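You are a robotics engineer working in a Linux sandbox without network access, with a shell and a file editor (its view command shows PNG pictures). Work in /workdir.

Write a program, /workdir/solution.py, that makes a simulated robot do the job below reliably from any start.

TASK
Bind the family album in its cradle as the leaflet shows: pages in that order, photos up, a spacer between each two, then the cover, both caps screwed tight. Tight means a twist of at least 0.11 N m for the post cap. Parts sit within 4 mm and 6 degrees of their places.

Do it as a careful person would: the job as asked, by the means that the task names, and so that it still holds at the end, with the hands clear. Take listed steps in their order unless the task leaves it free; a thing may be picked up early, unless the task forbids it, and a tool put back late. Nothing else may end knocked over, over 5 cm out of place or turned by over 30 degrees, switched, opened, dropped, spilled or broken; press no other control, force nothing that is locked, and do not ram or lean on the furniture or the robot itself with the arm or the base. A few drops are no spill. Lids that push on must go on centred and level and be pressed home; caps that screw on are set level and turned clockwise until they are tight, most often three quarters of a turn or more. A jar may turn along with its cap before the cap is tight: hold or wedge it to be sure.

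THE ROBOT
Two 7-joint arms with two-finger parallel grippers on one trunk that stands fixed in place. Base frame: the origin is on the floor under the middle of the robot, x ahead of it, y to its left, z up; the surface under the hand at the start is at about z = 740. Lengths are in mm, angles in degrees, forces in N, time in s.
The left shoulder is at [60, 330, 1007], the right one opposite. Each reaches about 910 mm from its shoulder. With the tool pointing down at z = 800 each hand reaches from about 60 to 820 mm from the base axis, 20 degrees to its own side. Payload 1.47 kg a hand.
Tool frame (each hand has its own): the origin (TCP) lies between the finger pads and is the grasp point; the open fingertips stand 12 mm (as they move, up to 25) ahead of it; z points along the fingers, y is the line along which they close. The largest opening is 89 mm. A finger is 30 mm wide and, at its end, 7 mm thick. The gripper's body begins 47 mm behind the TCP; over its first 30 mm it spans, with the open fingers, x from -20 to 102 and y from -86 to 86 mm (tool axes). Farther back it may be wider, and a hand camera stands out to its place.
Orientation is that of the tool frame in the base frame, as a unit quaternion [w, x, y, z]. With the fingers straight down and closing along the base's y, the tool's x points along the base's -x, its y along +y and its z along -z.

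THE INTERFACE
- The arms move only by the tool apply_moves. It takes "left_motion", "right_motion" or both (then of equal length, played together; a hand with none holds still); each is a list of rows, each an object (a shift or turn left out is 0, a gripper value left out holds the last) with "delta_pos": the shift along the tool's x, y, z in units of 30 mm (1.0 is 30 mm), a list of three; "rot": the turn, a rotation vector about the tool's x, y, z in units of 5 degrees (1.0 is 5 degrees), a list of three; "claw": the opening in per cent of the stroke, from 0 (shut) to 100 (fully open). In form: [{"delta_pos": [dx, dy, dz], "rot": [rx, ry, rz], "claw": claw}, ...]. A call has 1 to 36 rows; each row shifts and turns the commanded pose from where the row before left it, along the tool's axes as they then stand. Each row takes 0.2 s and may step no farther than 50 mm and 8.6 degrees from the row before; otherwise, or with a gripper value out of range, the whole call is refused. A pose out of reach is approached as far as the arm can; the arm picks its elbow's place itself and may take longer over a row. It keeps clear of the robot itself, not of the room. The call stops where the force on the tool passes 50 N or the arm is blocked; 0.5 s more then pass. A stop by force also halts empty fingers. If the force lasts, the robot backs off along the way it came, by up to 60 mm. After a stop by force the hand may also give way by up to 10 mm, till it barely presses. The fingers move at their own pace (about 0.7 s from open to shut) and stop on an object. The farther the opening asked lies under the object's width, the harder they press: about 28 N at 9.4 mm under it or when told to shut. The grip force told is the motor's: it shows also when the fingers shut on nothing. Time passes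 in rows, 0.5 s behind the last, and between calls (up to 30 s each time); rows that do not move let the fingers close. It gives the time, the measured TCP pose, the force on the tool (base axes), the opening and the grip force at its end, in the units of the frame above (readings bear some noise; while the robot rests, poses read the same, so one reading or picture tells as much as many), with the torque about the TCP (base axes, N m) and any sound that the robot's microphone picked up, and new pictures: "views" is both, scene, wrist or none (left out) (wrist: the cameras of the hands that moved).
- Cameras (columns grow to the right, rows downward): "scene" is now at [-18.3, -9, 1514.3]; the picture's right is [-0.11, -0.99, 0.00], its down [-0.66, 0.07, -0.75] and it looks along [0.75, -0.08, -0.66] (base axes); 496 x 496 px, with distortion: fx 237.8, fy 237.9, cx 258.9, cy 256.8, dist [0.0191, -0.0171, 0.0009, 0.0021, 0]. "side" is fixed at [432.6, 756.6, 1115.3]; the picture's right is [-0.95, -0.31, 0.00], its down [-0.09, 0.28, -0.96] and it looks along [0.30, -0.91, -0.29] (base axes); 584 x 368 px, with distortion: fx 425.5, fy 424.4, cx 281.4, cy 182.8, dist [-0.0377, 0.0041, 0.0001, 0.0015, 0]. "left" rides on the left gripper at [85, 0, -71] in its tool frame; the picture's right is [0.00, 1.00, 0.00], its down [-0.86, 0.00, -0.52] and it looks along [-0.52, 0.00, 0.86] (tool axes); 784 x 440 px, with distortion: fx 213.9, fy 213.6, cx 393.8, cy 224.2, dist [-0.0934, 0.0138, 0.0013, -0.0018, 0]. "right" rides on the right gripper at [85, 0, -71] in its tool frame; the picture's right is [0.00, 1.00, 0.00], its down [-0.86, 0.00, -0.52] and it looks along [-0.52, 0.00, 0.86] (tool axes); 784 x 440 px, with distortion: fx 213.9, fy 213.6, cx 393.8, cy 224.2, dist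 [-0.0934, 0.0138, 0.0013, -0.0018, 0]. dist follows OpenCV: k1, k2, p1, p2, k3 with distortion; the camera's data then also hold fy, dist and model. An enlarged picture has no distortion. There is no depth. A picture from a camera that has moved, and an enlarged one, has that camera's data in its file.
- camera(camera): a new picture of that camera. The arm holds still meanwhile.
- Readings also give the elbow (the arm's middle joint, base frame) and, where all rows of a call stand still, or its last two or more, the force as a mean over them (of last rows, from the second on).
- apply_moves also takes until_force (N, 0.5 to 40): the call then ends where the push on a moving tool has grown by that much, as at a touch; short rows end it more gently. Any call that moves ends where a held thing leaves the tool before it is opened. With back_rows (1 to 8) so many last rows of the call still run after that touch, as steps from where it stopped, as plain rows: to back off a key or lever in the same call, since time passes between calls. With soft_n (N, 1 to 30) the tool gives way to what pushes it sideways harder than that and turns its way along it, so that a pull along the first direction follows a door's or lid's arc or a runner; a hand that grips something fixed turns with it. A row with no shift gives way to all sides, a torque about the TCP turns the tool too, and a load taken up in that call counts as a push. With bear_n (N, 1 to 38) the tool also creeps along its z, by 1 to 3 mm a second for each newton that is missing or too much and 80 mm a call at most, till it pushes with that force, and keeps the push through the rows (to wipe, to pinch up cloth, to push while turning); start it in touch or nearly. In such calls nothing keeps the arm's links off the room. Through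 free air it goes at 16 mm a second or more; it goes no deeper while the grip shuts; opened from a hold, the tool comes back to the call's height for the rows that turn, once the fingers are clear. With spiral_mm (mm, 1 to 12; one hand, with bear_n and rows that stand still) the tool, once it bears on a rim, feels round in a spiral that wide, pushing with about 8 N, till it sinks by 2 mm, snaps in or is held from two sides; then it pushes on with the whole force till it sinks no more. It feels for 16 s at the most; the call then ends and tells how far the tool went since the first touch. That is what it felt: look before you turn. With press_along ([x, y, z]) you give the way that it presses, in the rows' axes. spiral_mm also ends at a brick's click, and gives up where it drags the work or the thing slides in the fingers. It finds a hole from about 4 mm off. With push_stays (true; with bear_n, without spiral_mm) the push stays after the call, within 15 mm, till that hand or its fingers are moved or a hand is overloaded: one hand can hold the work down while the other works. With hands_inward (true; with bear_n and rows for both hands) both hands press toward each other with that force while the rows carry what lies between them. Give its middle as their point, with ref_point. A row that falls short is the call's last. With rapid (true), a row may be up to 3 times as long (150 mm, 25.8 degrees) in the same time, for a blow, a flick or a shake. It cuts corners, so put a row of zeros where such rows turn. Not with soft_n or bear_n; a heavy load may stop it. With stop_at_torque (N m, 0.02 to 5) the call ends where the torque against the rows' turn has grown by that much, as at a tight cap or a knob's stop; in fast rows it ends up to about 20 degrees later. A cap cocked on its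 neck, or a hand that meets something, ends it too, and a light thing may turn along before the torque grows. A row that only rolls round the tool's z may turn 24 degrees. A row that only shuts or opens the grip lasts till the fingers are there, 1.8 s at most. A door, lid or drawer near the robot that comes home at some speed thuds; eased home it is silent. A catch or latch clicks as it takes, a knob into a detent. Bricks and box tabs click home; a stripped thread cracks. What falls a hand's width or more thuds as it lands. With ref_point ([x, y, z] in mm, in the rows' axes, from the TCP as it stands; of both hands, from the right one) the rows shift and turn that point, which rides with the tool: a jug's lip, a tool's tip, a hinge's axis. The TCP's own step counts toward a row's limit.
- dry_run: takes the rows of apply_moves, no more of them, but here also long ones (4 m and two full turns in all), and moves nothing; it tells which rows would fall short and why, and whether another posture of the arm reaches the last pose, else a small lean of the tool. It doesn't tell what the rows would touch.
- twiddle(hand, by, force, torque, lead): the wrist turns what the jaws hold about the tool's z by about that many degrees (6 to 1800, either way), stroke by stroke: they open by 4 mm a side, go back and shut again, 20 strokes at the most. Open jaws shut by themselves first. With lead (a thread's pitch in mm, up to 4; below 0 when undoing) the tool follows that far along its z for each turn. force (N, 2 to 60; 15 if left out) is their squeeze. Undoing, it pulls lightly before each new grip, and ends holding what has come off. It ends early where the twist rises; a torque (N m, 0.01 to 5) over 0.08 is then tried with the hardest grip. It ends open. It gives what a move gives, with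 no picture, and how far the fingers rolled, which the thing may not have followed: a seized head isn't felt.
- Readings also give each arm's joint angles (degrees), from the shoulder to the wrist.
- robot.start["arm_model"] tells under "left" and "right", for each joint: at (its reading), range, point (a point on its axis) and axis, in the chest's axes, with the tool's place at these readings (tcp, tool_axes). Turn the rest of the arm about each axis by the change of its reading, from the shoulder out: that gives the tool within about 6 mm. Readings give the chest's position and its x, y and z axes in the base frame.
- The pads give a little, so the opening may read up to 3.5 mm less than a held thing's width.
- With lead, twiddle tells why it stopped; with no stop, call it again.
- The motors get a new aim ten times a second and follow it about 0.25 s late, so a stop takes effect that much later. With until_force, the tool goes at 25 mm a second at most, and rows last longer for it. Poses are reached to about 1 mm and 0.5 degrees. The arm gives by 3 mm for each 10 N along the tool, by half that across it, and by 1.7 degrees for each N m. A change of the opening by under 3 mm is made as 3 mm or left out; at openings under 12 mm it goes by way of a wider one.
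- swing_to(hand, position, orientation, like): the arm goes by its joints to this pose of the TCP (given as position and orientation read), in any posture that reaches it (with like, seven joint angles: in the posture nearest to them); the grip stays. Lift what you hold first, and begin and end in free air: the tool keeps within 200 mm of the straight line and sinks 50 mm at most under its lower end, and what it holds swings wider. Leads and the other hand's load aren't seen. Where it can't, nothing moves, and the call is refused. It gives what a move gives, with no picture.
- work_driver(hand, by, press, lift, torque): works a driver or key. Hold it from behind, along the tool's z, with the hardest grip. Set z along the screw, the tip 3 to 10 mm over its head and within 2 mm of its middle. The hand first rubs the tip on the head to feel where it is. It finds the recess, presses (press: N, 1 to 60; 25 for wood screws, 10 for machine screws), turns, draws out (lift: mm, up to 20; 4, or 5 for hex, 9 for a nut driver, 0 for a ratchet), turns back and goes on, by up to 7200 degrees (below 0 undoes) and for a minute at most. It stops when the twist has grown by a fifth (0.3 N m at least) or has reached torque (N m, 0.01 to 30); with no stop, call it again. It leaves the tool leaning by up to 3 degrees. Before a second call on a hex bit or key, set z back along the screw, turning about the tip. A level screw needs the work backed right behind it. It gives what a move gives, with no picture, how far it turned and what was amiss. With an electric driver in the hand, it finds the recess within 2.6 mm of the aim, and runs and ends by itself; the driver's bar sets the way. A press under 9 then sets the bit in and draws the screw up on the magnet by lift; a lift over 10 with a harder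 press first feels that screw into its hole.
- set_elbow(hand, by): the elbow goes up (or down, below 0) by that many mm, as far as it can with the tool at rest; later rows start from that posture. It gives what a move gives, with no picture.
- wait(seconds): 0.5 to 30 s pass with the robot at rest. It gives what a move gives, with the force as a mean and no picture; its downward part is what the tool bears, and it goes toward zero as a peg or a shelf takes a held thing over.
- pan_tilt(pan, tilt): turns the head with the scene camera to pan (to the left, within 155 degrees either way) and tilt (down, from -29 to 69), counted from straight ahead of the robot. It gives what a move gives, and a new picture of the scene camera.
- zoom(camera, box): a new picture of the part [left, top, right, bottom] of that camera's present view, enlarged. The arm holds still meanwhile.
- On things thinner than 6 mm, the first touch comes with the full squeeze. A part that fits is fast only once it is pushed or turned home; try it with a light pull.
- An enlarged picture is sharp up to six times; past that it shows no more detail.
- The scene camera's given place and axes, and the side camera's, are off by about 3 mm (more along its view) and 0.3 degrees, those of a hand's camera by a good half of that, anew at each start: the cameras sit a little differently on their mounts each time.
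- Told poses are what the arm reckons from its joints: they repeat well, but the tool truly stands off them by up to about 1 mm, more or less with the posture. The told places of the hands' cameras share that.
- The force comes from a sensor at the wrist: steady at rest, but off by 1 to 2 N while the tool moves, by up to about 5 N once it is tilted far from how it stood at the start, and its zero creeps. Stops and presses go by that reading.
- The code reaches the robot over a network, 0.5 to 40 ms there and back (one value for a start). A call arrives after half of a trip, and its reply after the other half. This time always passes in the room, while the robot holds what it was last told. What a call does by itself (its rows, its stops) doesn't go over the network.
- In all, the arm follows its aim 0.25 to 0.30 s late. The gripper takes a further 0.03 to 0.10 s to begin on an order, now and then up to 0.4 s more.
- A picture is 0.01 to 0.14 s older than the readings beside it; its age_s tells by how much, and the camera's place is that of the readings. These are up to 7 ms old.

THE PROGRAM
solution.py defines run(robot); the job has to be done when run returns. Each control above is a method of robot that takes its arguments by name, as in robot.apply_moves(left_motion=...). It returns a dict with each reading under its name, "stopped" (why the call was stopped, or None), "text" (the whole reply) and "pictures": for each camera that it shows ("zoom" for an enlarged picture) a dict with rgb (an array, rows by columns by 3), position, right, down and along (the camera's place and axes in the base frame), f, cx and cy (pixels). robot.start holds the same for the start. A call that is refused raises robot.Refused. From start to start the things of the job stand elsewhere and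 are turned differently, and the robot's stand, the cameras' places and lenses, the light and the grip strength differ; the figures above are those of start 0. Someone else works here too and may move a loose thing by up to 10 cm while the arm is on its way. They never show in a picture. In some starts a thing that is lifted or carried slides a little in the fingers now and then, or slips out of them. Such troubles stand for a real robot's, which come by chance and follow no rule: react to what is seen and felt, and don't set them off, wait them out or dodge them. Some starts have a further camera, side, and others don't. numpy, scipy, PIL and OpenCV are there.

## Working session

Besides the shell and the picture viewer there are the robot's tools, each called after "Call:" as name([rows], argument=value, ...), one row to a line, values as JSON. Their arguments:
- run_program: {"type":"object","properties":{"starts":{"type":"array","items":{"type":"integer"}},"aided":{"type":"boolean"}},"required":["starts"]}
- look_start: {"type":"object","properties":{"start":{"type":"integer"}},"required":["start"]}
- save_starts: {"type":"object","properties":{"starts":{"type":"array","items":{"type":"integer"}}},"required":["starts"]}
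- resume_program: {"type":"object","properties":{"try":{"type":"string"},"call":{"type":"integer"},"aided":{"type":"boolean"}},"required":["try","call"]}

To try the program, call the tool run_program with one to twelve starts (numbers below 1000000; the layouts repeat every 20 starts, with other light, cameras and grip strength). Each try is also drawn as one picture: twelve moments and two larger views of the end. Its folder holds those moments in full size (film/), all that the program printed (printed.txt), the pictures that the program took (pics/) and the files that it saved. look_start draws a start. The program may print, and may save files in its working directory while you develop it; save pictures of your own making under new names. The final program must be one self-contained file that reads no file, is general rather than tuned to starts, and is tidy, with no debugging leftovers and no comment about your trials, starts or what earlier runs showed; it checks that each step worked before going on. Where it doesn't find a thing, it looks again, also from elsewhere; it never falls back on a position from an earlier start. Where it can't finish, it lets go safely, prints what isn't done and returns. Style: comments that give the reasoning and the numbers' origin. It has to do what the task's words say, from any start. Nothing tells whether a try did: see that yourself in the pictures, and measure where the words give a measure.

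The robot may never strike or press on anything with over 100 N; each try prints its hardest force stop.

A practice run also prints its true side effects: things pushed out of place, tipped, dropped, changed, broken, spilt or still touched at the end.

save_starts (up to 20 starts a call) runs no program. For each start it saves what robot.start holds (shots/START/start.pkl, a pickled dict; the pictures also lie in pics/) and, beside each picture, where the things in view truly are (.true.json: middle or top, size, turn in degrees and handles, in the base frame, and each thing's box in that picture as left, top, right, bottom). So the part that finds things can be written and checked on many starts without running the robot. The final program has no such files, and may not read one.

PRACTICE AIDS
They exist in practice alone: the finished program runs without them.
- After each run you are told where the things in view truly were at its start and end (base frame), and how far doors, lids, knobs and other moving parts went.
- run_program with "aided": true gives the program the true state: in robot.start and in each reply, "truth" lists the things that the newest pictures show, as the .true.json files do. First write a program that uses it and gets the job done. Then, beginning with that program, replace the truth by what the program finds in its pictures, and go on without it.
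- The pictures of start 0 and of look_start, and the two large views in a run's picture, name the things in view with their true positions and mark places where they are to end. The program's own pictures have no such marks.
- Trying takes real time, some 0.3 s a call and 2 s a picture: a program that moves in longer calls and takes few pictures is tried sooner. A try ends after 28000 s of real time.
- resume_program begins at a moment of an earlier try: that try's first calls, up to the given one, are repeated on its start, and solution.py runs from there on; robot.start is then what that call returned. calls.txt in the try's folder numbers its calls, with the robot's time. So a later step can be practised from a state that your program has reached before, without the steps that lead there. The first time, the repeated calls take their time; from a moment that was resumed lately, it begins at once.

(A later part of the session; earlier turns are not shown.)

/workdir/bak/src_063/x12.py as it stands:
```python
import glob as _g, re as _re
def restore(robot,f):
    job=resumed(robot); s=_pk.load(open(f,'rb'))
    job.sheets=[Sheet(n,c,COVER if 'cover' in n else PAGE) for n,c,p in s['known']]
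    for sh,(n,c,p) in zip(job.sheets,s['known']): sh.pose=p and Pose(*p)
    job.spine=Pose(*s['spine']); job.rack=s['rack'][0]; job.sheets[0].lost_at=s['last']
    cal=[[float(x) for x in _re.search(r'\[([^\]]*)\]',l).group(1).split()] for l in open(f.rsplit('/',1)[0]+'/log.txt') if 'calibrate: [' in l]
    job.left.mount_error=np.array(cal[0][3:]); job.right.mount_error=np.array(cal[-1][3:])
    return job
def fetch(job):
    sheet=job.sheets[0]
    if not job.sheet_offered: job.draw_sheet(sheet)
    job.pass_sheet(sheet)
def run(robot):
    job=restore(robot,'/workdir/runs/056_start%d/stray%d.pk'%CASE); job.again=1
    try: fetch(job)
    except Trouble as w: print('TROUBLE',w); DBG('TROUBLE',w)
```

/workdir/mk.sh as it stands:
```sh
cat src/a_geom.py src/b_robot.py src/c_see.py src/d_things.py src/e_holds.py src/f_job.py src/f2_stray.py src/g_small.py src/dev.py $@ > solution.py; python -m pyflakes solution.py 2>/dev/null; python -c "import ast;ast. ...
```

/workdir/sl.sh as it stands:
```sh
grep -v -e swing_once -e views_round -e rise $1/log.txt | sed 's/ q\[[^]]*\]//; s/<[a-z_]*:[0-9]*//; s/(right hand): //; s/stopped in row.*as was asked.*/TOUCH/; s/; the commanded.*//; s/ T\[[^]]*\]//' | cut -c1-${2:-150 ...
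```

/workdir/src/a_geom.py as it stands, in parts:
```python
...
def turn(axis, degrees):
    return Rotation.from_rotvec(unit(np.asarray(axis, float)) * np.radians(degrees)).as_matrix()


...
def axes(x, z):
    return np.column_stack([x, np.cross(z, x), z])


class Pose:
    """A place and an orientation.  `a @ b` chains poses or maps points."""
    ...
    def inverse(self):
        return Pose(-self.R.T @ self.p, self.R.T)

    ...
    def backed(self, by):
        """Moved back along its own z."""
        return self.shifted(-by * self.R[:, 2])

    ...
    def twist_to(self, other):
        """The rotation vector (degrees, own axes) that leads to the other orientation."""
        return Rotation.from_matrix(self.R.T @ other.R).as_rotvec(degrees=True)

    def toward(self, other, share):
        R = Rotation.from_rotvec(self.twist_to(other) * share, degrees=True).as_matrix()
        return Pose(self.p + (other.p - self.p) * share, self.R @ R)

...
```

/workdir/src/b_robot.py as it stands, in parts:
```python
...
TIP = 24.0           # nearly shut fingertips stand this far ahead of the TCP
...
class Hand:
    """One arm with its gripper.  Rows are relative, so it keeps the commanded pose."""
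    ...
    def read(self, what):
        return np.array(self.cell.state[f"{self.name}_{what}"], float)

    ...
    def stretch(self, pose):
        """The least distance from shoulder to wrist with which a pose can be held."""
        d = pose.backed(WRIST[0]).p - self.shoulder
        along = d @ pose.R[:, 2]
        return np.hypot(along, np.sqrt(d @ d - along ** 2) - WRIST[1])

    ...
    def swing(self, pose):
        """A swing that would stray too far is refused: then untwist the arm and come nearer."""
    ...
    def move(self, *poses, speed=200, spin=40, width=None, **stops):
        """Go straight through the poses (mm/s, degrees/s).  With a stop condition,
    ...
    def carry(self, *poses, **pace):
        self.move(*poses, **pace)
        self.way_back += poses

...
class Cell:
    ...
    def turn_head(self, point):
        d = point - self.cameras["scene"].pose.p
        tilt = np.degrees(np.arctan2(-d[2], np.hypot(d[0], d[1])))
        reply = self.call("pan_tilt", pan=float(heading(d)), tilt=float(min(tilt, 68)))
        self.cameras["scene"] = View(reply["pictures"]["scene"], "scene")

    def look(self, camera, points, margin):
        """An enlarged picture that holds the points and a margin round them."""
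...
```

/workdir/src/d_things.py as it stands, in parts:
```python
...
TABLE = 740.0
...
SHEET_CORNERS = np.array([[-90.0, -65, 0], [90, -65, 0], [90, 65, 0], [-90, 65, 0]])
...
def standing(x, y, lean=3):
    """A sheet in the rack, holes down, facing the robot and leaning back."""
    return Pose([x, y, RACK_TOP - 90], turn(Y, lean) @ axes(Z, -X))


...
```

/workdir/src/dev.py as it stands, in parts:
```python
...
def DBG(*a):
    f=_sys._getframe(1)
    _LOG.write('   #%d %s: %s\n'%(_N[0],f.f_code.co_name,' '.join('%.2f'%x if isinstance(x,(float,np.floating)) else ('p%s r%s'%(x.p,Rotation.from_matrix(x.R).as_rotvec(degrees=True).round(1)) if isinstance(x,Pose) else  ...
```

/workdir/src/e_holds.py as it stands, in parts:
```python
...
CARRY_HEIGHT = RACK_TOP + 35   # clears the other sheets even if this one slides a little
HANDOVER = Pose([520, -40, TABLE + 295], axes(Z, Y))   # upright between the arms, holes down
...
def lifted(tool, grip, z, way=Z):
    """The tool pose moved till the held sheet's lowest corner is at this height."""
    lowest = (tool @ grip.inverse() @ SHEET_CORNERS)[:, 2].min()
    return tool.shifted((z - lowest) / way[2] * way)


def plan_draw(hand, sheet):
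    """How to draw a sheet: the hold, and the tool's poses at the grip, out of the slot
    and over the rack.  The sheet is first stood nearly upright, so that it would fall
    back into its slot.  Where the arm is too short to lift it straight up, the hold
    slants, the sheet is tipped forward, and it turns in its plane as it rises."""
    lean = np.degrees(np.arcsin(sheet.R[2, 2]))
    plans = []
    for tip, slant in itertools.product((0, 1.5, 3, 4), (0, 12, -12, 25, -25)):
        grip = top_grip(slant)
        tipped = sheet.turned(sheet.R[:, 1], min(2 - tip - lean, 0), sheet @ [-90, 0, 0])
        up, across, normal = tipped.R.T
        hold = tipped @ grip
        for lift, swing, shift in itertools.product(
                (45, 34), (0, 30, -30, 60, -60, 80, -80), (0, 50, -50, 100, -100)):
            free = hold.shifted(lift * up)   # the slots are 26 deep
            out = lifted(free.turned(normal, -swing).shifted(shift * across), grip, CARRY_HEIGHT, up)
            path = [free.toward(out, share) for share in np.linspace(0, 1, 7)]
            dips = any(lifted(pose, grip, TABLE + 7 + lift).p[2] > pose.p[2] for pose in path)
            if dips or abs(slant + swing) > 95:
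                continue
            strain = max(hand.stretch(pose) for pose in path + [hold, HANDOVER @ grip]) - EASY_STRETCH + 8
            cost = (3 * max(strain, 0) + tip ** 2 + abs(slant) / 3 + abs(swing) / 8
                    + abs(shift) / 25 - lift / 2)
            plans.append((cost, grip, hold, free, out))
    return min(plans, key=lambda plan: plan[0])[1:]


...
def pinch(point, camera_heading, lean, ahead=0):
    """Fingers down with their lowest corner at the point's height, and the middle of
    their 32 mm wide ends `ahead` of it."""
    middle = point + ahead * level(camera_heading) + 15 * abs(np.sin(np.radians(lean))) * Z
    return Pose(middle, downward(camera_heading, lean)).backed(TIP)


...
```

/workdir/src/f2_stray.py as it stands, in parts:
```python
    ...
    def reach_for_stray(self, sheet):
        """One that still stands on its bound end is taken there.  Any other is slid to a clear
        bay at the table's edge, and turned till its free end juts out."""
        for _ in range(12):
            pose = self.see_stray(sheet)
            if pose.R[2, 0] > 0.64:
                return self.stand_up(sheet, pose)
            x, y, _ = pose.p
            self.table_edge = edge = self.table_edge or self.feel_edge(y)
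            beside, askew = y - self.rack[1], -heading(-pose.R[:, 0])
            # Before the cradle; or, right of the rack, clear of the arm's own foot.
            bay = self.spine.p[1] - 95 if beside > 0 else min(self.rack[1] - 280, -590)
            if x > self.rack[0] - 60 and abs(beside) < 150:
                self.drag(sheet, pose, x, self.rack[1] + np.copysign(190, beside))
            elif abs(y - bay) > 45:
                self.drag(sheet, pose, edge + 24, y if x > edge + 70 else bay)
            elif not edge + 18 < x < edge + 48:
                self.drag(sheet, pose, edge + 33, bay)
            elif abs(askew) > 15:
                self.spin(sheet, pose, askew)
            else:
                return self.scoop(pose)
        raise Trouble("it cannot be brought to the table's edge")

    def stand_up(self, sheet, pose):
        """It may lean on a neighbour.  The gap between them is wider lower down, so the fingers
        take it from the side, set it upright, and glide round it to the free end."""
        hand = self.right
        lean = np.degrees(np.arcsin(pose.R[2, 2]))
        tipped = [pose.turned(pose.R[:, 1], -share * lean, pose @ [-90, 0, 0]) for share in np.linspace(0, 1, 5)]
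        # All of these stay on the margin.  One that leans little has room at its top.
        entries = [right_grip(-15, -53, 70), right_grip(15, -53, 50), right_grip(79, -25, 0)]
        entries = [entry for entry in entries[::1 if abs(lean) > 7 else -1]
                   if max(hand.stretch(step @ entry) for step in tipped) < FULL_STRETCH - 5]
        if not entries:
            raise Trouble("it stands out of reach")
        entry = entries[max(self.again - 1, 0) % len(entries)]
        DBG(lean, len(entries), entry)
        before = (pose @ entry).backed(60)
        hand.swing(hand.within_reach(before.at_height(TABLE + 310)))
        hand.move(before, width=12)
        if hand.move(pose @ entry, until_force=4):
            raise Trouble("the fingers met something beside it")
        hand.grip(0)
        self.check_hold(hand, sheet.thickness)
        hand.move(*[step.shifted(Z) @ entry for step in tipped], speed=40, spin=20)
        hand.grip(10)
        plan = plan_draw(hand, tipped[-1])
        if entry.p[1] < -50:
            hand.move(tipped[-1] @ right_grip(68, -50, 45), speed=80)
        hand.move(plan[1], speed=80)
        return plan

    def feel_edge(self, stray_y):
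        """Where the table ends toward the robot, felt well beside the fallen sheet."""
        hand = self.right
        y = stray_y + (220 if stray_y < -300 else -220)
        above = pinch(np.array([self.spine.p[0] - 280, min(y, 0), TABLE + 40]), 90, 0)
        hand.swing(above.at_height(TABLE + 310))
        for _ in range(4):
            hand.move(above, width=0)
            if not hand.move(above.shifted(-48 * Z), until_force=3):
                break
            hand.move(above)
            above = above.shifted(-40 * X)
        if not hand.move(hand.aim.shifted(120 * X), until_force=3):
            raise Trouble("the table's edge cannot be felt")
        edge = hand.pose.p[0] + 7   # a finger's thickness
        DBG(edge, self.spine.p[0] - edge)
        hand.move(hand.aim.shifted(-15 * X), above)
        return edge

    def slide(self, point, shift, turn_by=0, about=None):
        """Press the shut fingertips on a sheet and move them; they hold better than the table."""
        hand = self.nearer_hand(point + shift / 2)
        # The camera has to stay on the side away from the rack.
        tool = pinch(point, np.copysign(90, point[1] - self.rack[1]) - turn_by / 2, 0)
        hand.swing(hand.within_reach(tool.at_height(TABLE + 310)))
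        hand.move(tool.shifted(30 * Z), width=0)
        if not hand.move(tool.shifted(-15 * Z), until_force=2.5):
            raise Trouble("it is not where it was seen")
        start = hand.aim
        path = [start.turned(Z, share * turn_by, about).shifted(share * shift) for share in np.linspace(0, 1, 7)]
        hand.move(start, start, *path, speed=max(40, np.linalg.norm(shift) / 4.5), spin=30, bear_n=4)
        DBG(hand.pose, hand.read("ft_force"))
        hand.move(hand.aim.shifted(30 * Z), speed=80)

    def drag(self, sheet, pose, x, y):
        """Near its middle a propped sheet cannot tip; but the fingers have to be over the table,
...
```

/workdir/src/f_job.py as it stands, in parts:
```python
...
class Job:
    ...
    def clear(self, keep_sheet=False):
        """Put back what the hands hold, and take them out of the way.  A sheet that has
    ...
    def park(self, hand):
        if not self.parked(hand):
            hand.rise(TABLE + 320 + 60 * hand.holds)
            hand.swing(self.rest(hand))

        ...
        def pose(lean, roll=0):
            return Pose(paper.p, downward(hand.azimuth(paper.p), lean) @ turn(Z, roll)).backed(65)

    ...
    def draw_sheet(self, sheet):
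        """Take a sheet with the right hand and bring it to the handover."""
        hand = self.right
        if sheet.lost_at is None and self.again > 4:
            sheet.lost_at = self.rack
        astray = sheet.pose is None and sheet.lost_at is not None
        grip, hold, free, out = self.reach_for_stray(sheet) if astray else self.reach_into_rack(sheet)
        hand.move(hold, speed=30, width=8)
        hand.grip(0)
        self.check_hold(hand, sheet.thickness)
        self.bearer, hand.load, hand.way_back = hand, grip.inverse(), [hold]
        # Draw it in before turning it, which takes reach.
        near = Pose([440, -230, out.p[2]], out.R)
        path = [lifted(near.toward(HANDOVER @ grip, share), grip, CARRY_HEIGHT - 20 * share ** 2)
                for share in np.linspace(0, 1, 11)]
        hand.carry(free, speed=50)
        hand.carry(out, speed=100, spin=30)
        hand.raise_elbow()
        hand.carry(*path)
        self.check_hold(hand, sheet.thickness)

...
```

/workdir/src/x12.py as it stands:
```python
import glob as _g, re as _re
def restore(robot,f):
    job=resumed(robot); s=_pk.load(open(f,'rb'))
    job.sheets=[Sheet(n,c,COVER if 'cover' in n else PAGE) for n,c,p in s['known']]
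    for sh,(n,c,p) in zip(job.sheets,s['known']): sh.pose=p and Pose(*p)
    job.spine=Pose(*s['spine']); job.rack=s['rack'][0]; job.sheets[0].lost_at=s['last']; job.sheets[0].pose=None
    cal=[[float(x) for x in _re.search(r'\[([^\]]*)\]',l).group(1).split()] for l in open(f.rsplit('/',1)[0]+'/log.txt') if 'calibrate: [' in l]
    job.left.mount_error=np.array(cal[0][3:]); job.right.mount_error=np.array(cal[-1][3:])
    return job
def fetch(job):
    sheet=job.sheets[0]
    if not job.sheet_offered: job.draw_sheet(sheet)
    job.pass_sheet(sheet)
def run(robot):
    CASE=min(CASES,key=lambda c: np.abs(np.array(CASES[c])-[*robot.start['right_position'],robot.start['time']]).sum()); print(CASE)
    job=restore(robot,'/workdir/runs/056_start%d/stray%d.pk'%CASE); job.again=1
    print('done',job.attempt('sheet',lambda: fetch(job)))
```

```bash
cd /workdir && sh sl.sh runs/067_start332 160 | head -40; echo; sh sl.sh runs/068_start322 160 | head -14; sh sl.sh runs/065_start323 140 | head -12
```

```text
   #5 see_stray: 5 0.43 p[ 459.35 -166.02  832.11] r[ 19.9 104.3 -15. ] tilt 74.25
   #5 right_way_round: 0.65 0.22 0.25 1.12
   #5 see_stray: p[ 459.35 -166.02  832.11] r[-13.9 -73.3 -18.5] [ 0.25 -0.1   0.96] [-0.9   0.35  0.27]
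   #5 stand_up: 15.75 3 p[ -6.79 -75.55   0.  ] r[-89.  -15.7  15.7]
20 t120 r stand_up:1363 p[414.4, -290.1, 845.6] F[0.1, -2.2, 0.3] w12.5 g0   
21 t124 r stand_up:1364 p[429.5, -235.8, 825.8] F[-0.5, -1.9, 0.4] w12.5 g0   
22 t124 r stand_up:1366 p[429.5, -235.7, 825.7] F[0.0, -2.5, 0.4] w1.9 g24   
23 t126 r stand_up:1368 p[408.4, -227.3, 830.1] F[-0.1, -2.2, 0.4] w1.9 g24   
24 t127 r stand_up:1369 p[408.4, -227.2, 830.0] F[0.0, -2.3, 0.5] w10.1 g0   
   #5 attempt: TROUBLE sheet min() iterable argument is empty
25 t129 r unload:883 p[408.4, -227.2, 830.0] F[-0.1, -2.4, 0.5] w18.0 g0   
26 t130 r unload:884 p[384.2, -288.9, 853.7] F[-0.4, -2.2, 1.0] w18.0 g0   {'heard': 'thud, thud'}
   #10 see_stray: 5 0.17 p[559.22  66.97 791.62] r[  1.   -1.  -90.5] tilt 1.27
   #15 see_stray: 5 0.12 p[832.69 224.12 788.07] r[-111.5 -101.2   15. ] tilt 30.87
   #15 attempt: TROUBLE sheet it has fallen and cannot be seen
   #20 see_stray: 5 0.12 p[826.46 223.75 792.14] r[-111.8 -101.4   15.4] tilt 30.56
   #20 attempt: TROUBLE sheet it has fallen and cannot be seen
   #26 see_stray: 6 0.10 p[834.06 223.34 786.87] r[-111.8 -100.6   15. ] tilt 30.97
   #26 attempt: TROUBLE sheet it has fallen and cannot be seen
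   #31 see_stray: 5 0.12 p[834.46 224.16 785.75] r[-111.6 -101.8   15.6] tilt 30.51
   #31 attempt: TROUBLE sheet it has fallen and cannot be seen
   #36 see_stray: 5 0.12 p[832.64 225.08 786.79] r[-110.8 -102.5   15.3] tilt 30.53
   #36 attempt: TROUBLE sheet it has fallen and cannot be seen
   #41 see_stray: 5 0.12 p[828.18 224.02 791.42] r[-112.3 -100.5   15. ] tilt 30.68
   #41 attempt: TROUBLE sheet it has fallen and cannot be seen
   #47 see_stray: 6 0.10 p[832.69 223.82 787.52] r[31.7 12.2 83.3] tilt 30.99
   #47 attempt: TROUBLE sheet it has fallen and cannot be seen

   #6 see_stray: 6 0.50 p[ 516.89 -102.24  777.48] r[ 16.5 -14.6  78. ] tilt 20.36
   #12 see_stray: 6 0.64 p[ 517.28 -102.04  776.86] r[-104.9  127.1   22.8] tilt 20.81
   #12 right_way_round: 0.65 0.23 0.43 1.03
   #12 see_stray: p[ 517.28 -102.04  776.86] r[ 17.  -14.8  78.2] [0.19 0.92 0.35] [-0.01 -0.36  0.93]
42 t157 r feel_edge:1383 p[229.6, -321.4, 804.0] F[-0.1, 0.0, 0.8] w0.0 g23   
43 t159 r feel_edge:1384 p[231.1, -322.1, 781.1] F[0.0, 0.0, 0.7] w0.0 g23   
   #12 attempt: TROUBLE sheet the right hand did not get to [ 229. -322.  756.]: 25 mm and 0 degrees short
44 t160 r unload:883 p[231.1, -322.1, 781.0] F[-0.1, 0.0, 0.6] w7.9 g0   
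45 t161 r unload:884 p[231.9, -321.7, 850.6] F[-0.3, 0.0, 0.5] w7.9 g0   
   #17 see_stray: 5 0.62 p[ 517.44 -101.64  775.84] r[-104.1  127.    21.1] tilt 20.52
   #17 right_way_round: 0.65 0.24 0.43 1.02
   #17 see_stray: p[ 517.44 -101.64  775.84] r[ 15.8 -15.6  77.8] [0.19 0.92 0.35] [-0.03 -0.35  0.94]
65 t196 r feel_edge:1383 p[229.5, -321.1, 804.1] F[-0.7, 0.0, 1.1] w0.0 g22   
66 t198 r feel_edge:1384 p[231.3, -321.7, 781.1] F[-0.3, -0.1, 0.6] w0.0 g23   
   #7 see_stray: 7 0.23 p[ 520.51 -167.1   865.26] r[-100.5    8.1  139.4] tilt 71.54
   #7 right_way_round: 0.13 0.65 0.39 0.75
   #7 see_stray: p[ 520.51 -167.1   865.26] r[ -5.8 -71.4  -8.6] [ 0.31 -0.06  0.95] [-0.94  0.16  0.32]
   #7 stand_up: 18.46 3 p[ -6.79 -75.55   0.  ] r[-89.  -15.7  15.7]
26 t124 r stand_up:1363 p[503.1, -297.9, 878.0] F[-0.4, -0.2, 0.2] w11.6 g0   
27 t127 r stand_up:1364 p[505.9, -241.5, 858.2] F[-0.4, -0.2, -0.1] w11.6 g0   
28 t128 r stand_up:1366 p[505.8, -241.4, 858.3] F[-0.9, 0.0, 0.4] w2.0 g23   
29 t130 r stand_up:1368 p[479.9, -237.3, 863.8] F[-0.3, -0.2, -0.4] w2.0 g23   
30 t131 r stand_up:1369 p[479.8, -237.4, 863.8] F[-0.5, -0.2, 0.0] w10.0 g0   
31 t134 r stand_up:1372 p[481.1, -229.0, 954.3] F[-0.4, -0.2, -0.1] w10.0 g0   
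32 t135 r stand_up:1373 p[488.4, -188.6, 961.1] F[0.1, -0.3, 0.1] w10.0 g0   
33 t137 r draw_sheet:1137 p[488.3, -188.2, 961.2] F[0.1, -0.3, 0.0] w8.1 g0   
```

View /workdir/runs/067_start332/film.png

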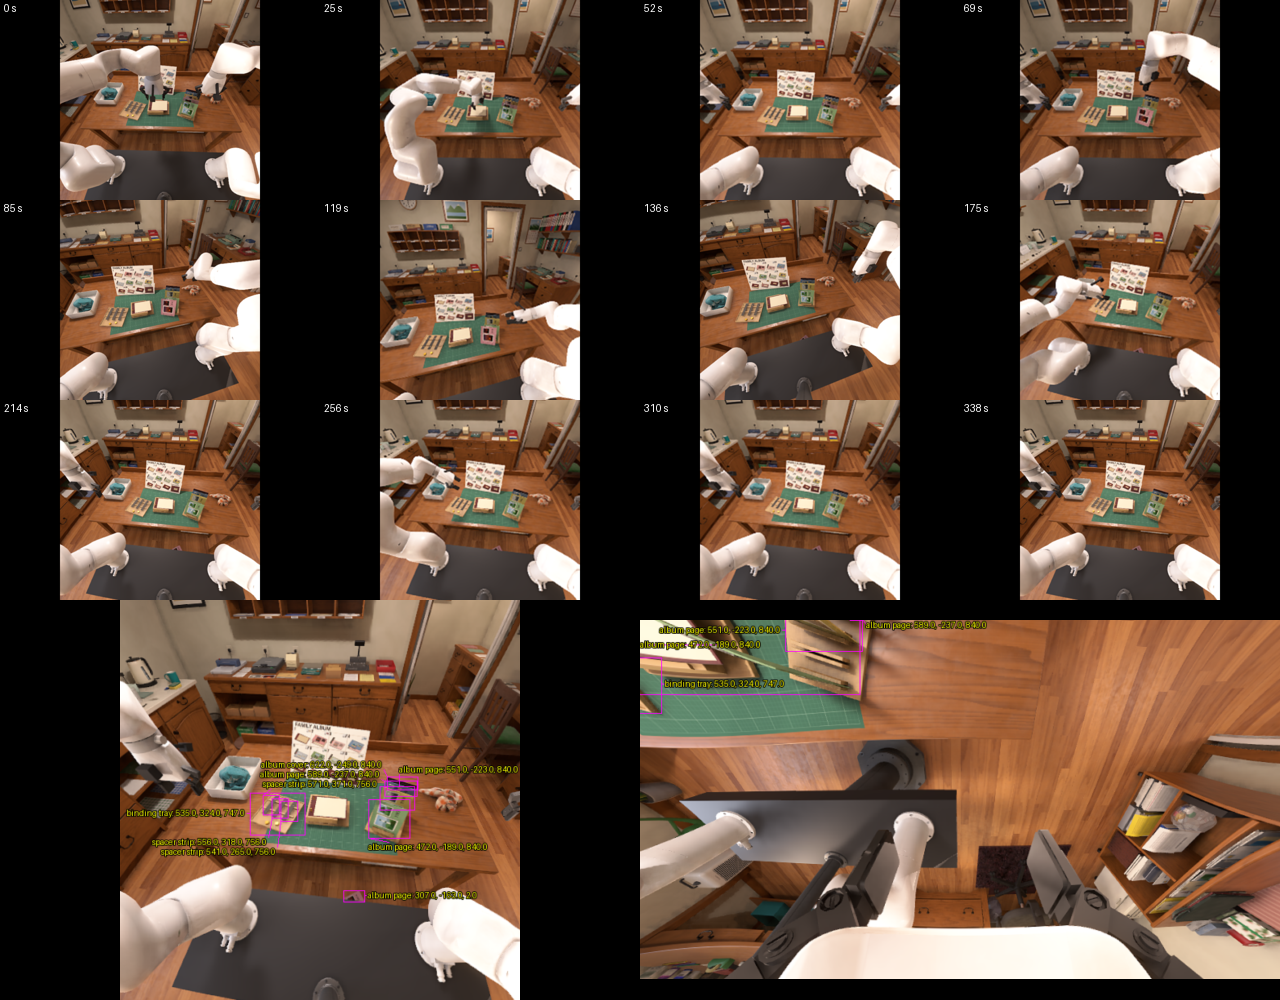

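```bash
cd /workdir && cat > src/x14.py <<'E'
def run(robot):
    job=restore(robot,'/workdir/runs/056_start322/stray0.pk'); hand=job.right
    job.park(hand)
    def ok(goal,show=False):
        rel=hand.aim.inverse()@goal
        t=job.cell.robot.dry_run(right_motion=[{'delta_pos':(rel.p/30).tolist(),'rot':(hand.aim.twist_to(goal)/5).tolist()}])['text']
        if show: print(t[:330])
        return '.' if 'short' not in t else 'o' if 'another posture' in t and 'no ' not in t else 'X'
    hand.swing(pinch(np.array([260,-322,900.]),90,0))
    for y in (-520,-480,-440,-322,-100):
        print('down',y,''.join(ok(pinch(np.array([x,y,732.]),90,0),(x,y)==(230,-322)) for x in range(200,275,10)))
    for y in (-75,):
      hand.swing(Pose([330,y,950],turn(Y,50)@axes(Y,X)))
      for pitch in (35,45,55,65,75):
        R=turn(Y,pitch)@axes(Y,X)
        print('scoop',y,pitch,''.join(ok(Pose(np.array([x,y,740.])+21*(turn(Y,pitch)@Z),R).backed(TIP),(x,pitch)==(200,55)) for x in range(200,325,10)))
    job.park(hand)
    job.cell.turn_head(np.array([250,0,740.])); v=job.cell.look('scene',[[100,-600,740],[100,600,740],[400,0,740]],20)
E
sh mk.sh src/res.py src/case.py src/x12.py src/x14.py
```

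```text
(no output)
```

Call:
resume_program(try="056_start322", call=58)

```text
start 322: the program ran to its end; ended at 102 s after 116 calls; force stops 0; side effects: none; picture: runs/069_start322/film.png
truly, at the start (base frame, mm): album page middle [430.0, -271.0, 840.0], turned -9.0 degrees; spacer strip middle [522.0, 335.0, 756.0], turned -90.0 degrees; album page middle [513.0, -285.0, 840.0], turned -9.0 degrees; spacer strip middle [522.0, 280.0, 756.0], turned -90.0 degrees; album page middle [389.0, -264.0, 840.0], turned -9.0 degrees; spacer strip middle [522.0, 225.0, 756.0], turned -90.0 degrees; album page middle [473.0, -279.0, 840.0], turned -9.0 degrees; album cover middle [548.0, -291.0, 840.0], turned 170.0 degrees; post cap middle [432.0, 315.0, 750.0], turned 90.0 degrees; post cap middle [432.0, 245.0, 750.0], turned 90.0 degrees; album back middle [510.0, 20.0, 800.0], turned -90.0 degrees; binding cradle middle [510.0, 20.0, 765.0], turned -90.0 degrees; page rack middle [466.0, -277.0, 758.0], turned -99.0 degrees; album leaflet middle [790.0, 53.0, 873.0], turned -106.0 degrees; binding tray middle [500.0, 280.0, 747.0], turned -90.0 degrees
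truly, at the end (base frame, mm): album page middle [518.0, -102.0, 778.0], turned 78.0 degrees; spacer strip middle [522.0, 335.0, 756.0], turned -90.0 degrees; album page middle [513.0, -285.0, 840.0], turned -9.0 degrees; spacer strip middle [522.0, 280.0, 756.0], turned -90.0 degrees; album page middle [389.0, -264.0, 840.0], turned -9.0 degrees; spacer strip middle [522.0, 225.0, 756.0], turned -90.0 degrees; album page middle [473.0, -279.0, 840.0], turned -9.0 degrees; album cover middle [548.0, -291.0, 840.0], turned -5.0 degrees; post cap middle [432.0, 315.0, 750.0], turned 90.0 degrees; post cap middle [432.0, 245.0, 750.0], turned 90.0 degrees; page rack middle [466.0, -277.0, 758.0], turned -99.0 degrees; binding tray middle [500.0, 280.0, 747.0], turned -90.0 degrees
down -520 ........
down -480 ........
down -440 ........
right hand would fall short: row 1 (row 1: the arm would meet the robot's body; short by 15.0 mm and 0.0 degrees; another posture of the arm reaches the last pose)
down -322 XXoo....
down -100 ........
scoop -75 35 XXXXXXXX.....
scoop -75 45 XX...........
right hand would fall short: row 1 (row 1: the arm would meet the robot's body; short by 10.0 mm and 0.0 degrees; no clear posture reaches the last pose from here; it does with the tool turned by [0.0, 30.0, 0.0] degrees about the base axes)
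scoop -75 55 X............
scoop -75 65 X............
scoop -75 75 .............
```

```bash
cd /workdir && python - <<'E'
def edit(p,*pairs):
    s=open(p).read()
    for a,b in pairs:
        assert s.count(a)==1,(s.count(a),a)
        s=s.replace(a,b)
    open(p,'w').write(s)
open('ed.py','w').write('''def edit(p,*pairs):
    p='/workdir/src/'+p; s=open(p).read()
    for a,b in pairs:
        assert s.count(a)==1,(s.count(a),a)
        s=s.replace(a,b)
    open(p,'w').write(s)
''')
edit('src/e_holds.py',
('''            dips = any(lifted(pose, grip, TABLE + 7 + lift).p[2] > pose.p[2] for pose in path)
''','''            dips = any(lifted(pose, grip, foot - 3 + lift).p[2] > pose.p[2] for pose in path)
'''),
('''    plans = []
''','''    foot, plans = (sheet @ SHEET_CORNERS)[:, 2].min(), []
'''))
edit('src/f2_stray.py',
('''        y = stray_y + (220 if stray_y < -300 else -220)
        above = pinch(np.array([self.spine.p[0] - 280, min(y, 0), TABLE + 40]), 90, 0)
''','''        y = -60 if stray_y < -290 else -520   # between these stands the arm's own foot
        above = pinch(np.array([self.spine.p[0] - 280, y, TABLE + 40]), 90, 0)
'''),
('''        entry = entries[max(self.again - 1, 0) % len(entries)]
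''','''        entry, plan = entries[max(self.again - 1, 0) % len(entries)], plan_draw(hand, tipped[-1])
'''),
('''        plan = plan_draw(hand, tipped[-1])
        if entry''','''        if entry'''))
edit('src/f_job.py',
('''        # Draw it in before turning it, which takes reach.
        near = Pose([440, -230, out.p[2]], out.R)
''','''        # Draw it in before turning it, which takes reach; but keep it well over the table.
        near = Pose([np.clip(self.spine.p[0] - 110, 440, 550), -230, out.p[2]], out.R)
'''))
E
cat > t26.py <<'E'
import numpy as np,glob,pickle,re
src=''.join(open('src/'+f).read() for f in ('a_geom.py','b_robot.py','c_see.py','d_things.py','e_holds.py'))
exec(src); DBG=lambda *a:None
h=Hand.__new__(Hand); h.shoulder=np.array([60,-330,1006.8]); h.side=1
import itertools
for Cx in (510,560,610,660,710):
  w=[0,0]
  for Cy,yaw,k in itertools.product((-80,20,120),(-20,0,25),(-84,0,84)):
    p=Pose([Cx-35,Cy-290,0],turn(Z,yaw)); s=p@standing(k,0)
    grip,hold,free,out=plan_draw(h,s)
    for i,x in enumerate((440,np.clip(Cx-110,440,550))):
        near=Pose([x,-230,out.p[2]],out.R)
        path=[lifted(near.toward(HANDOVER@grip,share),grip,CARRY_HEIGHT-20*share**2) for share in np.linspace(0,1,11)]
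        w[i]=max(w[i],max(h.stretch(q) for q in path))
  print(Cx,np.round(w))
E
python t26.py
```

```text
510 [578. 578.]
560 [617. 618.]
610 [632. 649.]
660 [649. 678.]
710 [681. 710.]
```

```bash
cd /workdir && python - <<'E'
from ed import edit
edit('f_job.py',
('''        hand.carry(*path)
''','''        hand.carry(*map(hand.within_reach, path[:-1]), path[-1])
'''))
E
sh cs.sh
```

```text
(no output)
```

Call:
resume_program(try="056_start332", call=58)

```text
start 332: the program ran to its end; ended at 154 s after 44 calls; force stops 0; side effects: album page pink is still touched; picture: runs/070_start332/film.png
truly, at the start (base frame, mm): album page middle [510.0, -208.0, 840.0], turned -20.0 degrees; spacer strip middle [571.0, 371.0, 756.0], turned -106.0 degrees; album page middle [589.0, -237.0, 840.0], turned -20.0 degrees; spacer strip middle [556.0, 318.0, 756.0], turned -106.0 degrees; album page middle [471.0, -193.0, 840.0], turned -20.0 degrees; spacer strip middle [541.0, 265.0, 756.0], turned -106.0 degrees; album page middle [551.0, -223.0, 840.0], turned -20.0 degrees; album cover middle [622.0, -249.0, 840.0], turned 159.0 degrees; post cap middle [461.0, 358.0, 750.0], turned 148.0 degrees; post cap middle [460.0, 308.0, 750.0], turned 74.0 degrees; album back middle [560.0, 70.0, 800.0], turned -90.0 degrees; binding cradle middle [560.0, 70.0, 765.0], turned -90.0 degrees; page rack middle [544.0, -220.0, 758.0], turned -110.0 degrees; binding tray middle [535.0, 324.0, 747.0], turned -106.0 degrees
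truly, at the end (base frame, mm): album page middle [520.0, -39.0, 1030.0], turned 18.0 degrees; spacer strip middle [571.0, 371.0, 756.0], turned -106.0 degrees; album page middle [589.0, -237.0, 840.0], turned -20.0 degrees; spacer strip middle [556.0, 318.0, 756.0], turned -106.0 degrees; album page middle [471.0, -192.0, 840.0], turned -20.0 degrees; spacer strip middle [541.0, 265.0, 756.0], turned -106.0 degrees; album page middle [551.0, -223.0, 840.0], turned -20.0 degrees; album cover middle [622.0, -249.0, 840.0], turned -15.0 degrees; post cap middle [461.0, 358.0, 750.0], turned 148.0 degrees; post cap middle [460.0, 308.0, 750.0], turned 74.0 degrees; album back middle [560.0, 70.0, 800.0], turned -90.0 degrees; binding cradle middle [560.0, 70.0, 765.0], turned -90.0 degrees; page rack middle [544.0, -220.0, 758.0], turned -110.0 degrees
(332, 0)
done True
```

Call:
resume_program(try="056_start322", call=58)

```text
start 322: the program ran to its end; ended at 4158 s after 2168 calls; force stops 0; side effects: none; picture: runs/071_start322/film.png
truly, at the start (base frame, mm): album page middle [430.0, -271.0, 840.0], turned -9.0 degrees; spacer strip middle [522.0, 335.0, 756.0], turned -90.0 degrees; album page middle [513.0, -285.0, 840.0], turned -9.0 degrees; spacer strip middle [522.0, 280.0, 756.0], turned -90.0 degrees; album page middle [389.0, -264.0, 840.0], turned -9.0 degrees; spacer strip middle [522.0, 225.0, 756.0], turned -90.0 degrees; album page middle [473.0, -279.0, 840.0], turned -9.0 degrees; album cover middle [548.0, -291.0, 840.0], turned 170.0 degrees; post cap middle [432.0, 315.0, 750.0], turned 90.0 degrees; post cap middle [432.0, 245.0, 750.0], turned 90.0 degrees; album back middle [510.0, 20.0, 800.0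], turned -90.0 degrees; binding cradle middle [510.0, 20.0, 765.0], turned -90.0 degrees; page rack middle [466.0, -277.0, 758.0], turned -99.0 degrees; album leaflet middle [790.0, 53.0, 873.0], turned -106.0 degrees; binding tray middle [500.0, 280.0, 747.0], turned -90.0 degrees
truly, at the end (base frame, mm): album page middle [385.0, -101.0, 766.0], turned 91.0 degrees; spacer strip middle [522.0, 335.0, 756.0], turned -90.0 degrees; album page middle [513.0, -285.0, 840.0], turned -9.0 degrees; spacer strip middle [522.0, 280.0, 756.0], turned -90.0 degrees; album page middle [389.0, -264.0, 840.0], turned -9.0 degrees; spacer strip middle [522.0, 225.0, 756.0], turned -90.0 degrees; album page middle [473.0, -279.0, 840.0], turned -9.0 degrees; album cover middle [548.0, -291.0, 840.0], turned -5.0 degrees; post cap middle [432.0, 315.0, 750.0], turned 90.0 degrees; post cap middle [432.0, 245.0, 750.0], turned 90.0 degrees; page rack middle [466.0, -277.0, 758.0], turned -99.0 degrees; binding tray middle [500.0, 280.0, 747.0], turned -90.0 degrees
(322, 0)
sheet: it cannot be brought to the table's edge
sheet: it cannot be brought to the table's edge
sheet: it cannot be brought to the table's edge
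sheet: it cannot be brought to the table's edge
sheet: it cannot be brought to the table's edge
sheet: it cannot be brought to the table's edge
sheet: it cannot be brought to the table's edge
sheet: it cannot be brought to the table's edge
done False
```

```bash
cd /workdir && sh sl.sh runs/071_start322 150 | grep -v 'right_way\|^ *#[0-9]* see_stray: p' | head -44; ls runs/071_start322 | wc -l; du -sh runs; df -h /workdir | tail -1
```

```text
   #6 see_stray: 6 0.50 p[ 516.96 -102.38  777.58] r[-126.  -103.8  -19.5] tilt 20.67
   #12 see_stray: 6 0.64 p[ 516.85 -102.07  777.13] r[-104.8  127.    22.2] tilt 20.64
42 t158 r feel_edge:1382 p[229.1, -519.8, 804.1] F[0.2, 0.2, 0.6] w0.0 g23   
43 t161 r feel_edge:1383 p[229.3, -519.7, 755.8] F[-0.3, -0.1, 0.8] w0.0 g22   
44 t163 r feel_edge:1387 p[266.7, -518.9, 755.7] F[-1.2, 0.1, 0.7] w0.0 g22  TOUCH
   #12 feel_edge: 273.70 235.69
45 t165 r feel_edge:1391 p[229.0, -521.3, 803.9] F[-0.4, -0.5, 0.8] w0.0 g22   
47 t170 r slide:1400 p[517.3, -101.8, 831.5] F[-0.4, 0.1, 0.5] w0.0 g23   
48 t172 r slide:1401 p[517.2, -101.6, 800.8] F[-0.1, -0.1, 1.5] w0.0 g22  TOUCH
49 t178 r slide:1405 p[297.4, -103.2, 789.1] F[-0.4, 0.1, 0.7] w0.0 g23   
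   #12 slide: p[ 297.4 -103.2  789.1] r[-127.4 -127.     0.2] [-0.4  0.1  0.7]
50 t179 r slide:1407 p[297.2, -103.0, 819.5] F[-0.2, -0.2, 0.8] w0.0 g22   
   #16 see_stray: 4 0.67 p[411.46 -99.45 774.89] r[ 20.5   3.5 -98.9] tilt 18.26
   #21 see_stray: 5 0.68 p[411.69 -99.48 774.27] r[  3.4 -19.3  79.5] tilt 18.02
83 t244 r slide:1400 p[412.8, -99.3, 828.5] F[0.1, 0.3, 0.6] w0.0 g22   
84 t246 r slide:1401 p[412.4, -98.8, 804.1] F[-0.4, 0.3, 2.5] w0.0 g23  TOUCH
85 t250 r slide:1405 p[297.9, -99.3, 790.3] F[-0.2, -0.2, 1.0] w0.0 g23   
   #21 slide: p[297.9 -99.3 790.3] r[127.4 127.    0. ] [-0.2 -0.2  1. ]
86 t251 r slide:1407 p[298.3, -100.3, 820.9] F[0.0, -0.2, 0.9] w0.0 g22   
   #25 see_stray: 4 0.68 p[ 407.26 -100.83  774.59] r[-14.8 -19.6  78.8] tilt 22.67
   #30 see_stray: 5 0.68 p[ 407.98 -100.72  774.57] r[ 20.3 -15.  -98.4] tilt 22.22
119 t314 r slide:1400 p[408.2, -100.9, 828.9] F[-0.2, 0.1, 1.0] w0.0 g22   
120 t316 r slide:1401 p[407.8, -100.3, 802.8] F[-0.4, -0.1, 1.9] w0.0 g22  TOUCH
121 t321 r slide:1405 p[297.2, -100.2, 787.2] F[-0.1, -0.2, 0.8] w0.0 g23   
   #30 slide: p[ 297.2 -100.2  787.2] r[127.  127.4  -0.2] [-0.1 -0.2  0.8]
122 t322 r slide:1407 p[297.4, -100.6, 817.2] F[0.0, 0.0, 1.0] w0.0 g23   
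   #34 see_stray: 4 0.68 p[ 401.72 -100.85  772.33] r[-106.2  121.8  -19.2] tilt 21.90
   #39 see_stray: 5 0.66 p[ 402.38 -100.87  771.79] r[124.  108.1  25.4] tilt 22.17
155 t384 r slide:1400 p[402.2, -101.2, 826.0] F[0.2, -0.1, 0.7] w0.0 g22   
156 t386 r slide:1401 p[401.9, -100.9, 800.9] F[-0.8, -0.4, 2.1] w0.0 g23  TOUCH
157 t391 r slide:1405 p[297.7, -100.9, 787.0] F[0.2, -0.1, 0.5] w0.0 g23   
   #39 slide: p[ 297.7 -100.9  787. ] r[127.3 127.1   0. ] [ 0.2 -0.1  0.5]
158 t392 r slide:1407 p[297.6, -100.4, 816.7] F[0.3, -0.3, 1.1] w0.0 g23   
   #43 see_stray: 4 0.69 p[ 396.57 -101.34  770.6 ] r[-15.1 -18.9  83.2] tilt 22.10
   #46 see_stray: 3 0.71 p[396.37 -99.99 767.27] r[-109.1  120.6  -17.9] tilt 20.63
185 t442 r slide:1400 p[396.3, -99.8, 821.2] F[0.4, -0.2, 1.0] w0.0 g23   
186 t444 r slide:1401 p[396.3, -99.6, 798.8] F[-0.5, 0.0, 1.9] w0.0 g22  TOUCH
187 t449 r slide:1405 p[297.9, -99.5, 787.2] F[0.6, 0.1, 1.1] w0.0 g22   
   #46 slide: p[297.9 -99.5 787.2] r[-127.  -127.4   -0. ] [0.6 0.1 1.1]
188 t450 r slide:1407 p[297.9, -99.4, 816.3] F[0.5, -0.1, 1.3] w0.0 g23   
   #50 see_stray: 4 0.69 p[ 392.51 -101.03  768.91] r[ 18.6 -15.4 -92.6] tilt 21.58
   #53 see_stray: 3 0.70 p[392.35 -99.88 765.89] r[ 17.7 -13.8 -92.6] tilt 20.06
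215 t496 r slide:1400 p[391.9, -100.0, 819.6] F[0.2, -0.2, 1.4] w0.0 g22   
216 t498 r slide:1401 p[392.6, -99.8, 797.9] F[-0.2, -0.3, 1.5] w0.0 g22  TOUCH
893
15G	runs
/dev/vda        252G   17G   65G  21% /
```

View /workdir/runs/071_start322/film.png

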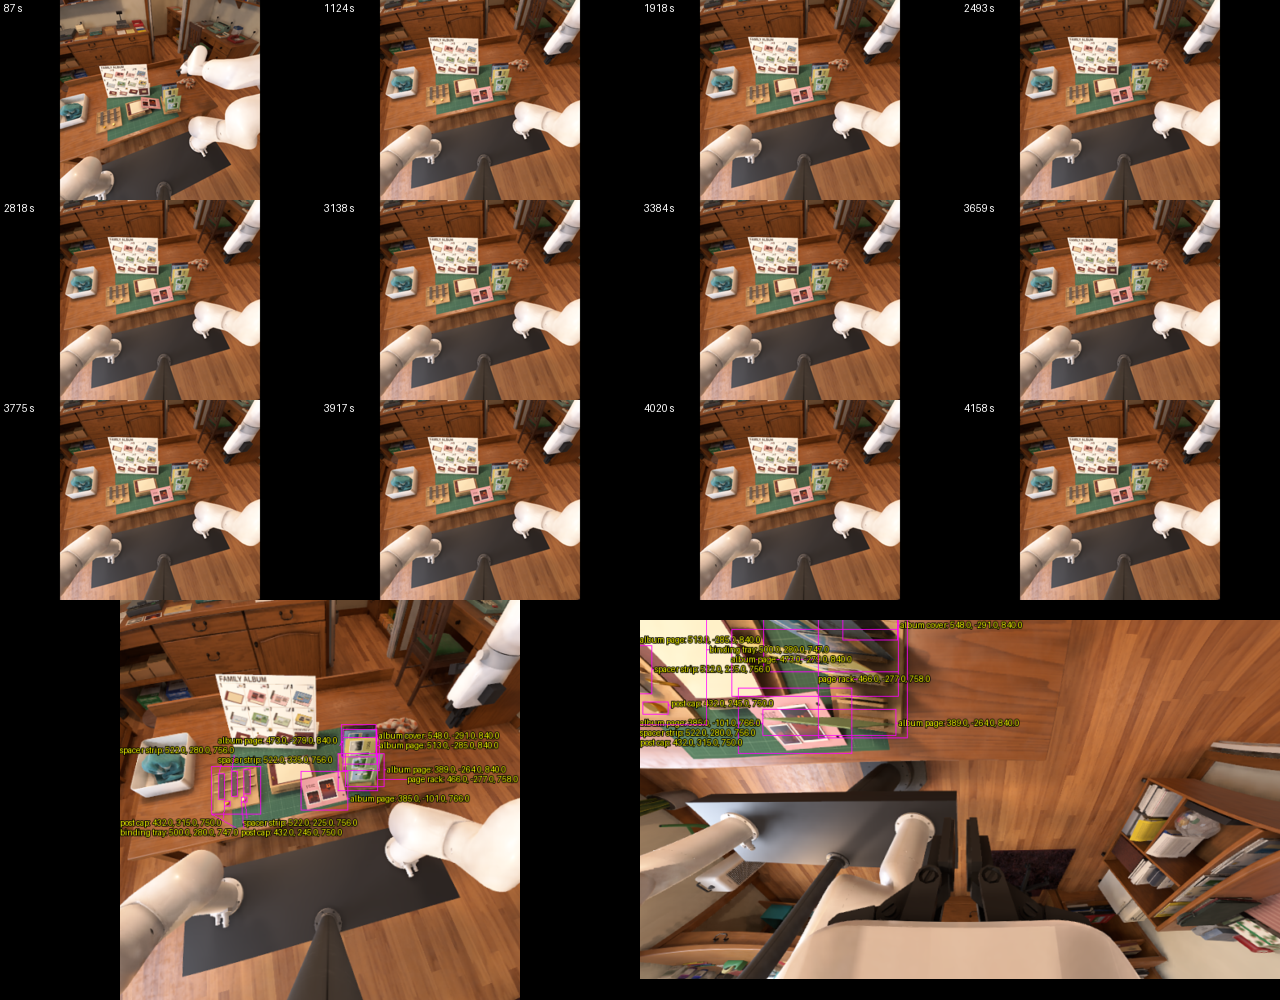

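```bash
cd /workdir && rm -rf runs/071_start322/*.pkl runs/071_start322/pics && python - <<'E'
from ed import edit
edit('f2_stray.py',
('''        for _ in range(12):
''','''        for _ in range(8):
'''),
('''            elif abs(y - bay) > 45:
                self.drag(sheet, pose, edge + 24, y if x > edge + 70 else bay)
            elif not edge + 18 < x < edge + 48:
''','''            elif beside > 0 and y > bay + 45:   # round the cradle and the tray
                self.drag(sheet, pose, edge + 24, y if x > edge + 70 else bay)
            elif abs(y - bay) > 45 or not edge + 18 < x < edge + 48:
'''),
('''        hand.move(start, start, *path, speed=max(40, np.linalg.norm(shift) / 4.5), spin=30, bear_n=4)
''','''        # The harder the press, the faster the fingers follow a sheet that comes off its prop.
        hand.move(start, start, *path, speed=max(30, np.linalg.norm(shift) / 5), spin=30,
                  bear_n=9 if point[2] > TABLE + 12 else 4)
'''))
E
sed -i 's/print(.done.,job.attempt(.sheet.,lambda: fetch(job)))/job.attempt=lambda n,s,f=job.attempt: few(job,n,s); print("done",job.attempt("sheet",lambda: fetch(job)))/' src/x12.py && cat >> src/x12.py <<'E'
def few(job,name,step):
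    for job.again in range(1,3):
        try: step(); return True
        except Trouble as w: print(w); DBG('TROUBLE',w)
        job.clear(keep_sheet=True)
    return False
E
sh cs.sh; tail -12 src/x12.py
```

```text
    if not job.sheet_offered: job.draw_sheet(sheet)
    job.pass_sheet(sheet)
def run(robot):
    CASE=min(CASES,key=lambda c: np.abs(np.array(CASES[c])-[*robot.start['right_position'],robot.start['time']]).sum()); print(CASE)
    job=restore(robot,'/workdir/runs/056_start%d/stray%d.pk'%CASE); job.again=1
    job.attempt=lambda n,s,f=job.attempt: few(job,n,s); print("done",job.attempt("sheet",lambda: fetch(job)))
def few(job,name,step):
    for job.again in range(1,3):
        try: step(); return True
        except Trouble as w: print(w); DBG('TROUBLE',w)
        job.clear(keep_sheet=True)
    return False
```

Call:
resume_program(try="056_start322", call=58)

```text
start 322: the program ran to its end; ended at 494 s after 218 calls; force stops 0; side effects: none; picture: runs/072_start322/film.png
truly, at the start (base frame, mm): album page middle [430.0, -271.0, 840.0], turned -9.0 degrees; spacer strip middle [522.0, 335.0, 756.0], turned -90.0 degrees; album page middle [513.0, -285.0, 840.0], turned -9.0 degrees; spacer strip middle [522.0, 280.0, 756.0], turned -90.0 degrees; album page middle [389.0, -264.0, 840.0], turned -9.0 degrees; spacer strip middle [522.0, 225.0, 756.0], turned -90.0 degrees; album page middle [473.0, -279.0, 840.0], turned -9.0 degrees; album cover middle [548.0, -291.0, 840.0], turned 170.0 degrees; post cap middle [432.0, 315.0, 750.0], turned 90.0 degrees; post cap middle [432.0, 245.0, 750.0], turned 90.0 degrees; album back middle [510.0, 20.0, 800.0], turned -90.0 degrees; binding cradle middle [510.0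, 20.0, 765.0], turned -90.0 degrees; page rack middle [466.0, -277.0, 758.0], turned -99.0 degrees; album leaflet middle [790.0, 53.0, 873.0], turned -106.0 degrees; binding tray middle [500.0, 280.0, 747.0], turned -90.0 degrees
truly, at the end (base frame, mm): album page middle [311.0, 21.0, 742.0], turned 178.0 degrees; spacer strip middle [522.0, 335.0, 756.0], turned -90.0 degrees; album page middle [513.0, -285.0, 840.0], turned -9.0 degrees; spacer strip middle [522.0, 280.0, 756.0], turned -90.0 degrees; album page middle [389.0, -264.0, 840.0], turned -9.0 degrees; spacer strip middle [522.0, 225.0, 756.0], turned -90.0 degrees; album page middle [473.0, -279.0, 840.0], turned -9.0 degrees; album cover middle [548.0, -291.0, 840.0], turned -5.0 degrees; post cap middle [432.0, 315.0, 750.0], turned 90.0 degrees; post cap middle [432.0, 245.0, 750.0], turned 90.0 degrees; page rack middle [466.0, -277.0, 758.0], turned -99.0 degrees; binding tray middle [500.0, 280.0, 747.0], turned -90.0 degrees
(322, 0)
the right hand did not get to [311.   1. 794.]: 7 mm and 1 degrees short
the right hand did not get to [243.  50. 752.]: 28 mm and 0 degrees short
done False
```

Call:
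resume_program(try="056_start324", call=82)

```text
start 324: the program ran to its end; ended at 903 s after 424 calls; force stops 0; side effects: none; picture: runs/073_start324/film.png
truly, at the start (base frame, mm): album page middle [603.0, -221.0, 840.0], turned 8.0 degrees; spacer strip middle [699.0, 377.0, 756.0], turned -99.0 degrees; album page middle [686.0, -210.0, 840.0], turned 8.0 degrees; spacer strip middle [691.0, 323.0, 756.0], turned -99.0 degrees; album page middle [562.0, -227.0, 840.0], turned 8.0 degrees; spacer strip middle [682.0, 269.0, 756.0], turned -99.0 degrees; album page middle [646.0, -216.0, 840.0], turned 8.0 degrees; album cover middle [722.0, -205.0, 840.0], turned -173.0 degrees; post cap middle [607.0, 372.0, 750.0], turned 81.0 degrees; post cap middle [581.0, 314.0, 750.0], turned 28.0 degrees; page rack middle [639.0, -216.0, 758.0], turned -82.0 degrees; album back middle [660.0, 70.0, 800.0], turned -90.0 degrees
truly, at the end (base frame, mm): album page middle [591.0, -236.0, 840.0], turned -172.0 degrees; spacer strip middle [699.0, 377.0, 756.0], turned -99.0 degrees; album page middle [475.0, 56.0, 747.0], turned 145.0 degrees; spacer strip middle [691.0, 323.0, 756.0], turned -99.0 degrees; album page middle [562.0, -227.0, 840.0], turned 8.0 degrees; spacer strip middle [682.0, 269.0, 756.0], turned -99.0 degrees; album page middle [646.0, -216.0, 840.0], turned 8.0 degrees; album cover middle [722.0, -205.0, 840.0], turned -77.0 degrees; post cap middle [607.0, 372.0, 750.0], turned 81.0 degrees; post cap middle [581.0, 314.0, 750.0], turned 28.0 degrees
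(324, 1)
it cannot be brought to the table's edge
it cannot be brought to the table's edge
done False
```

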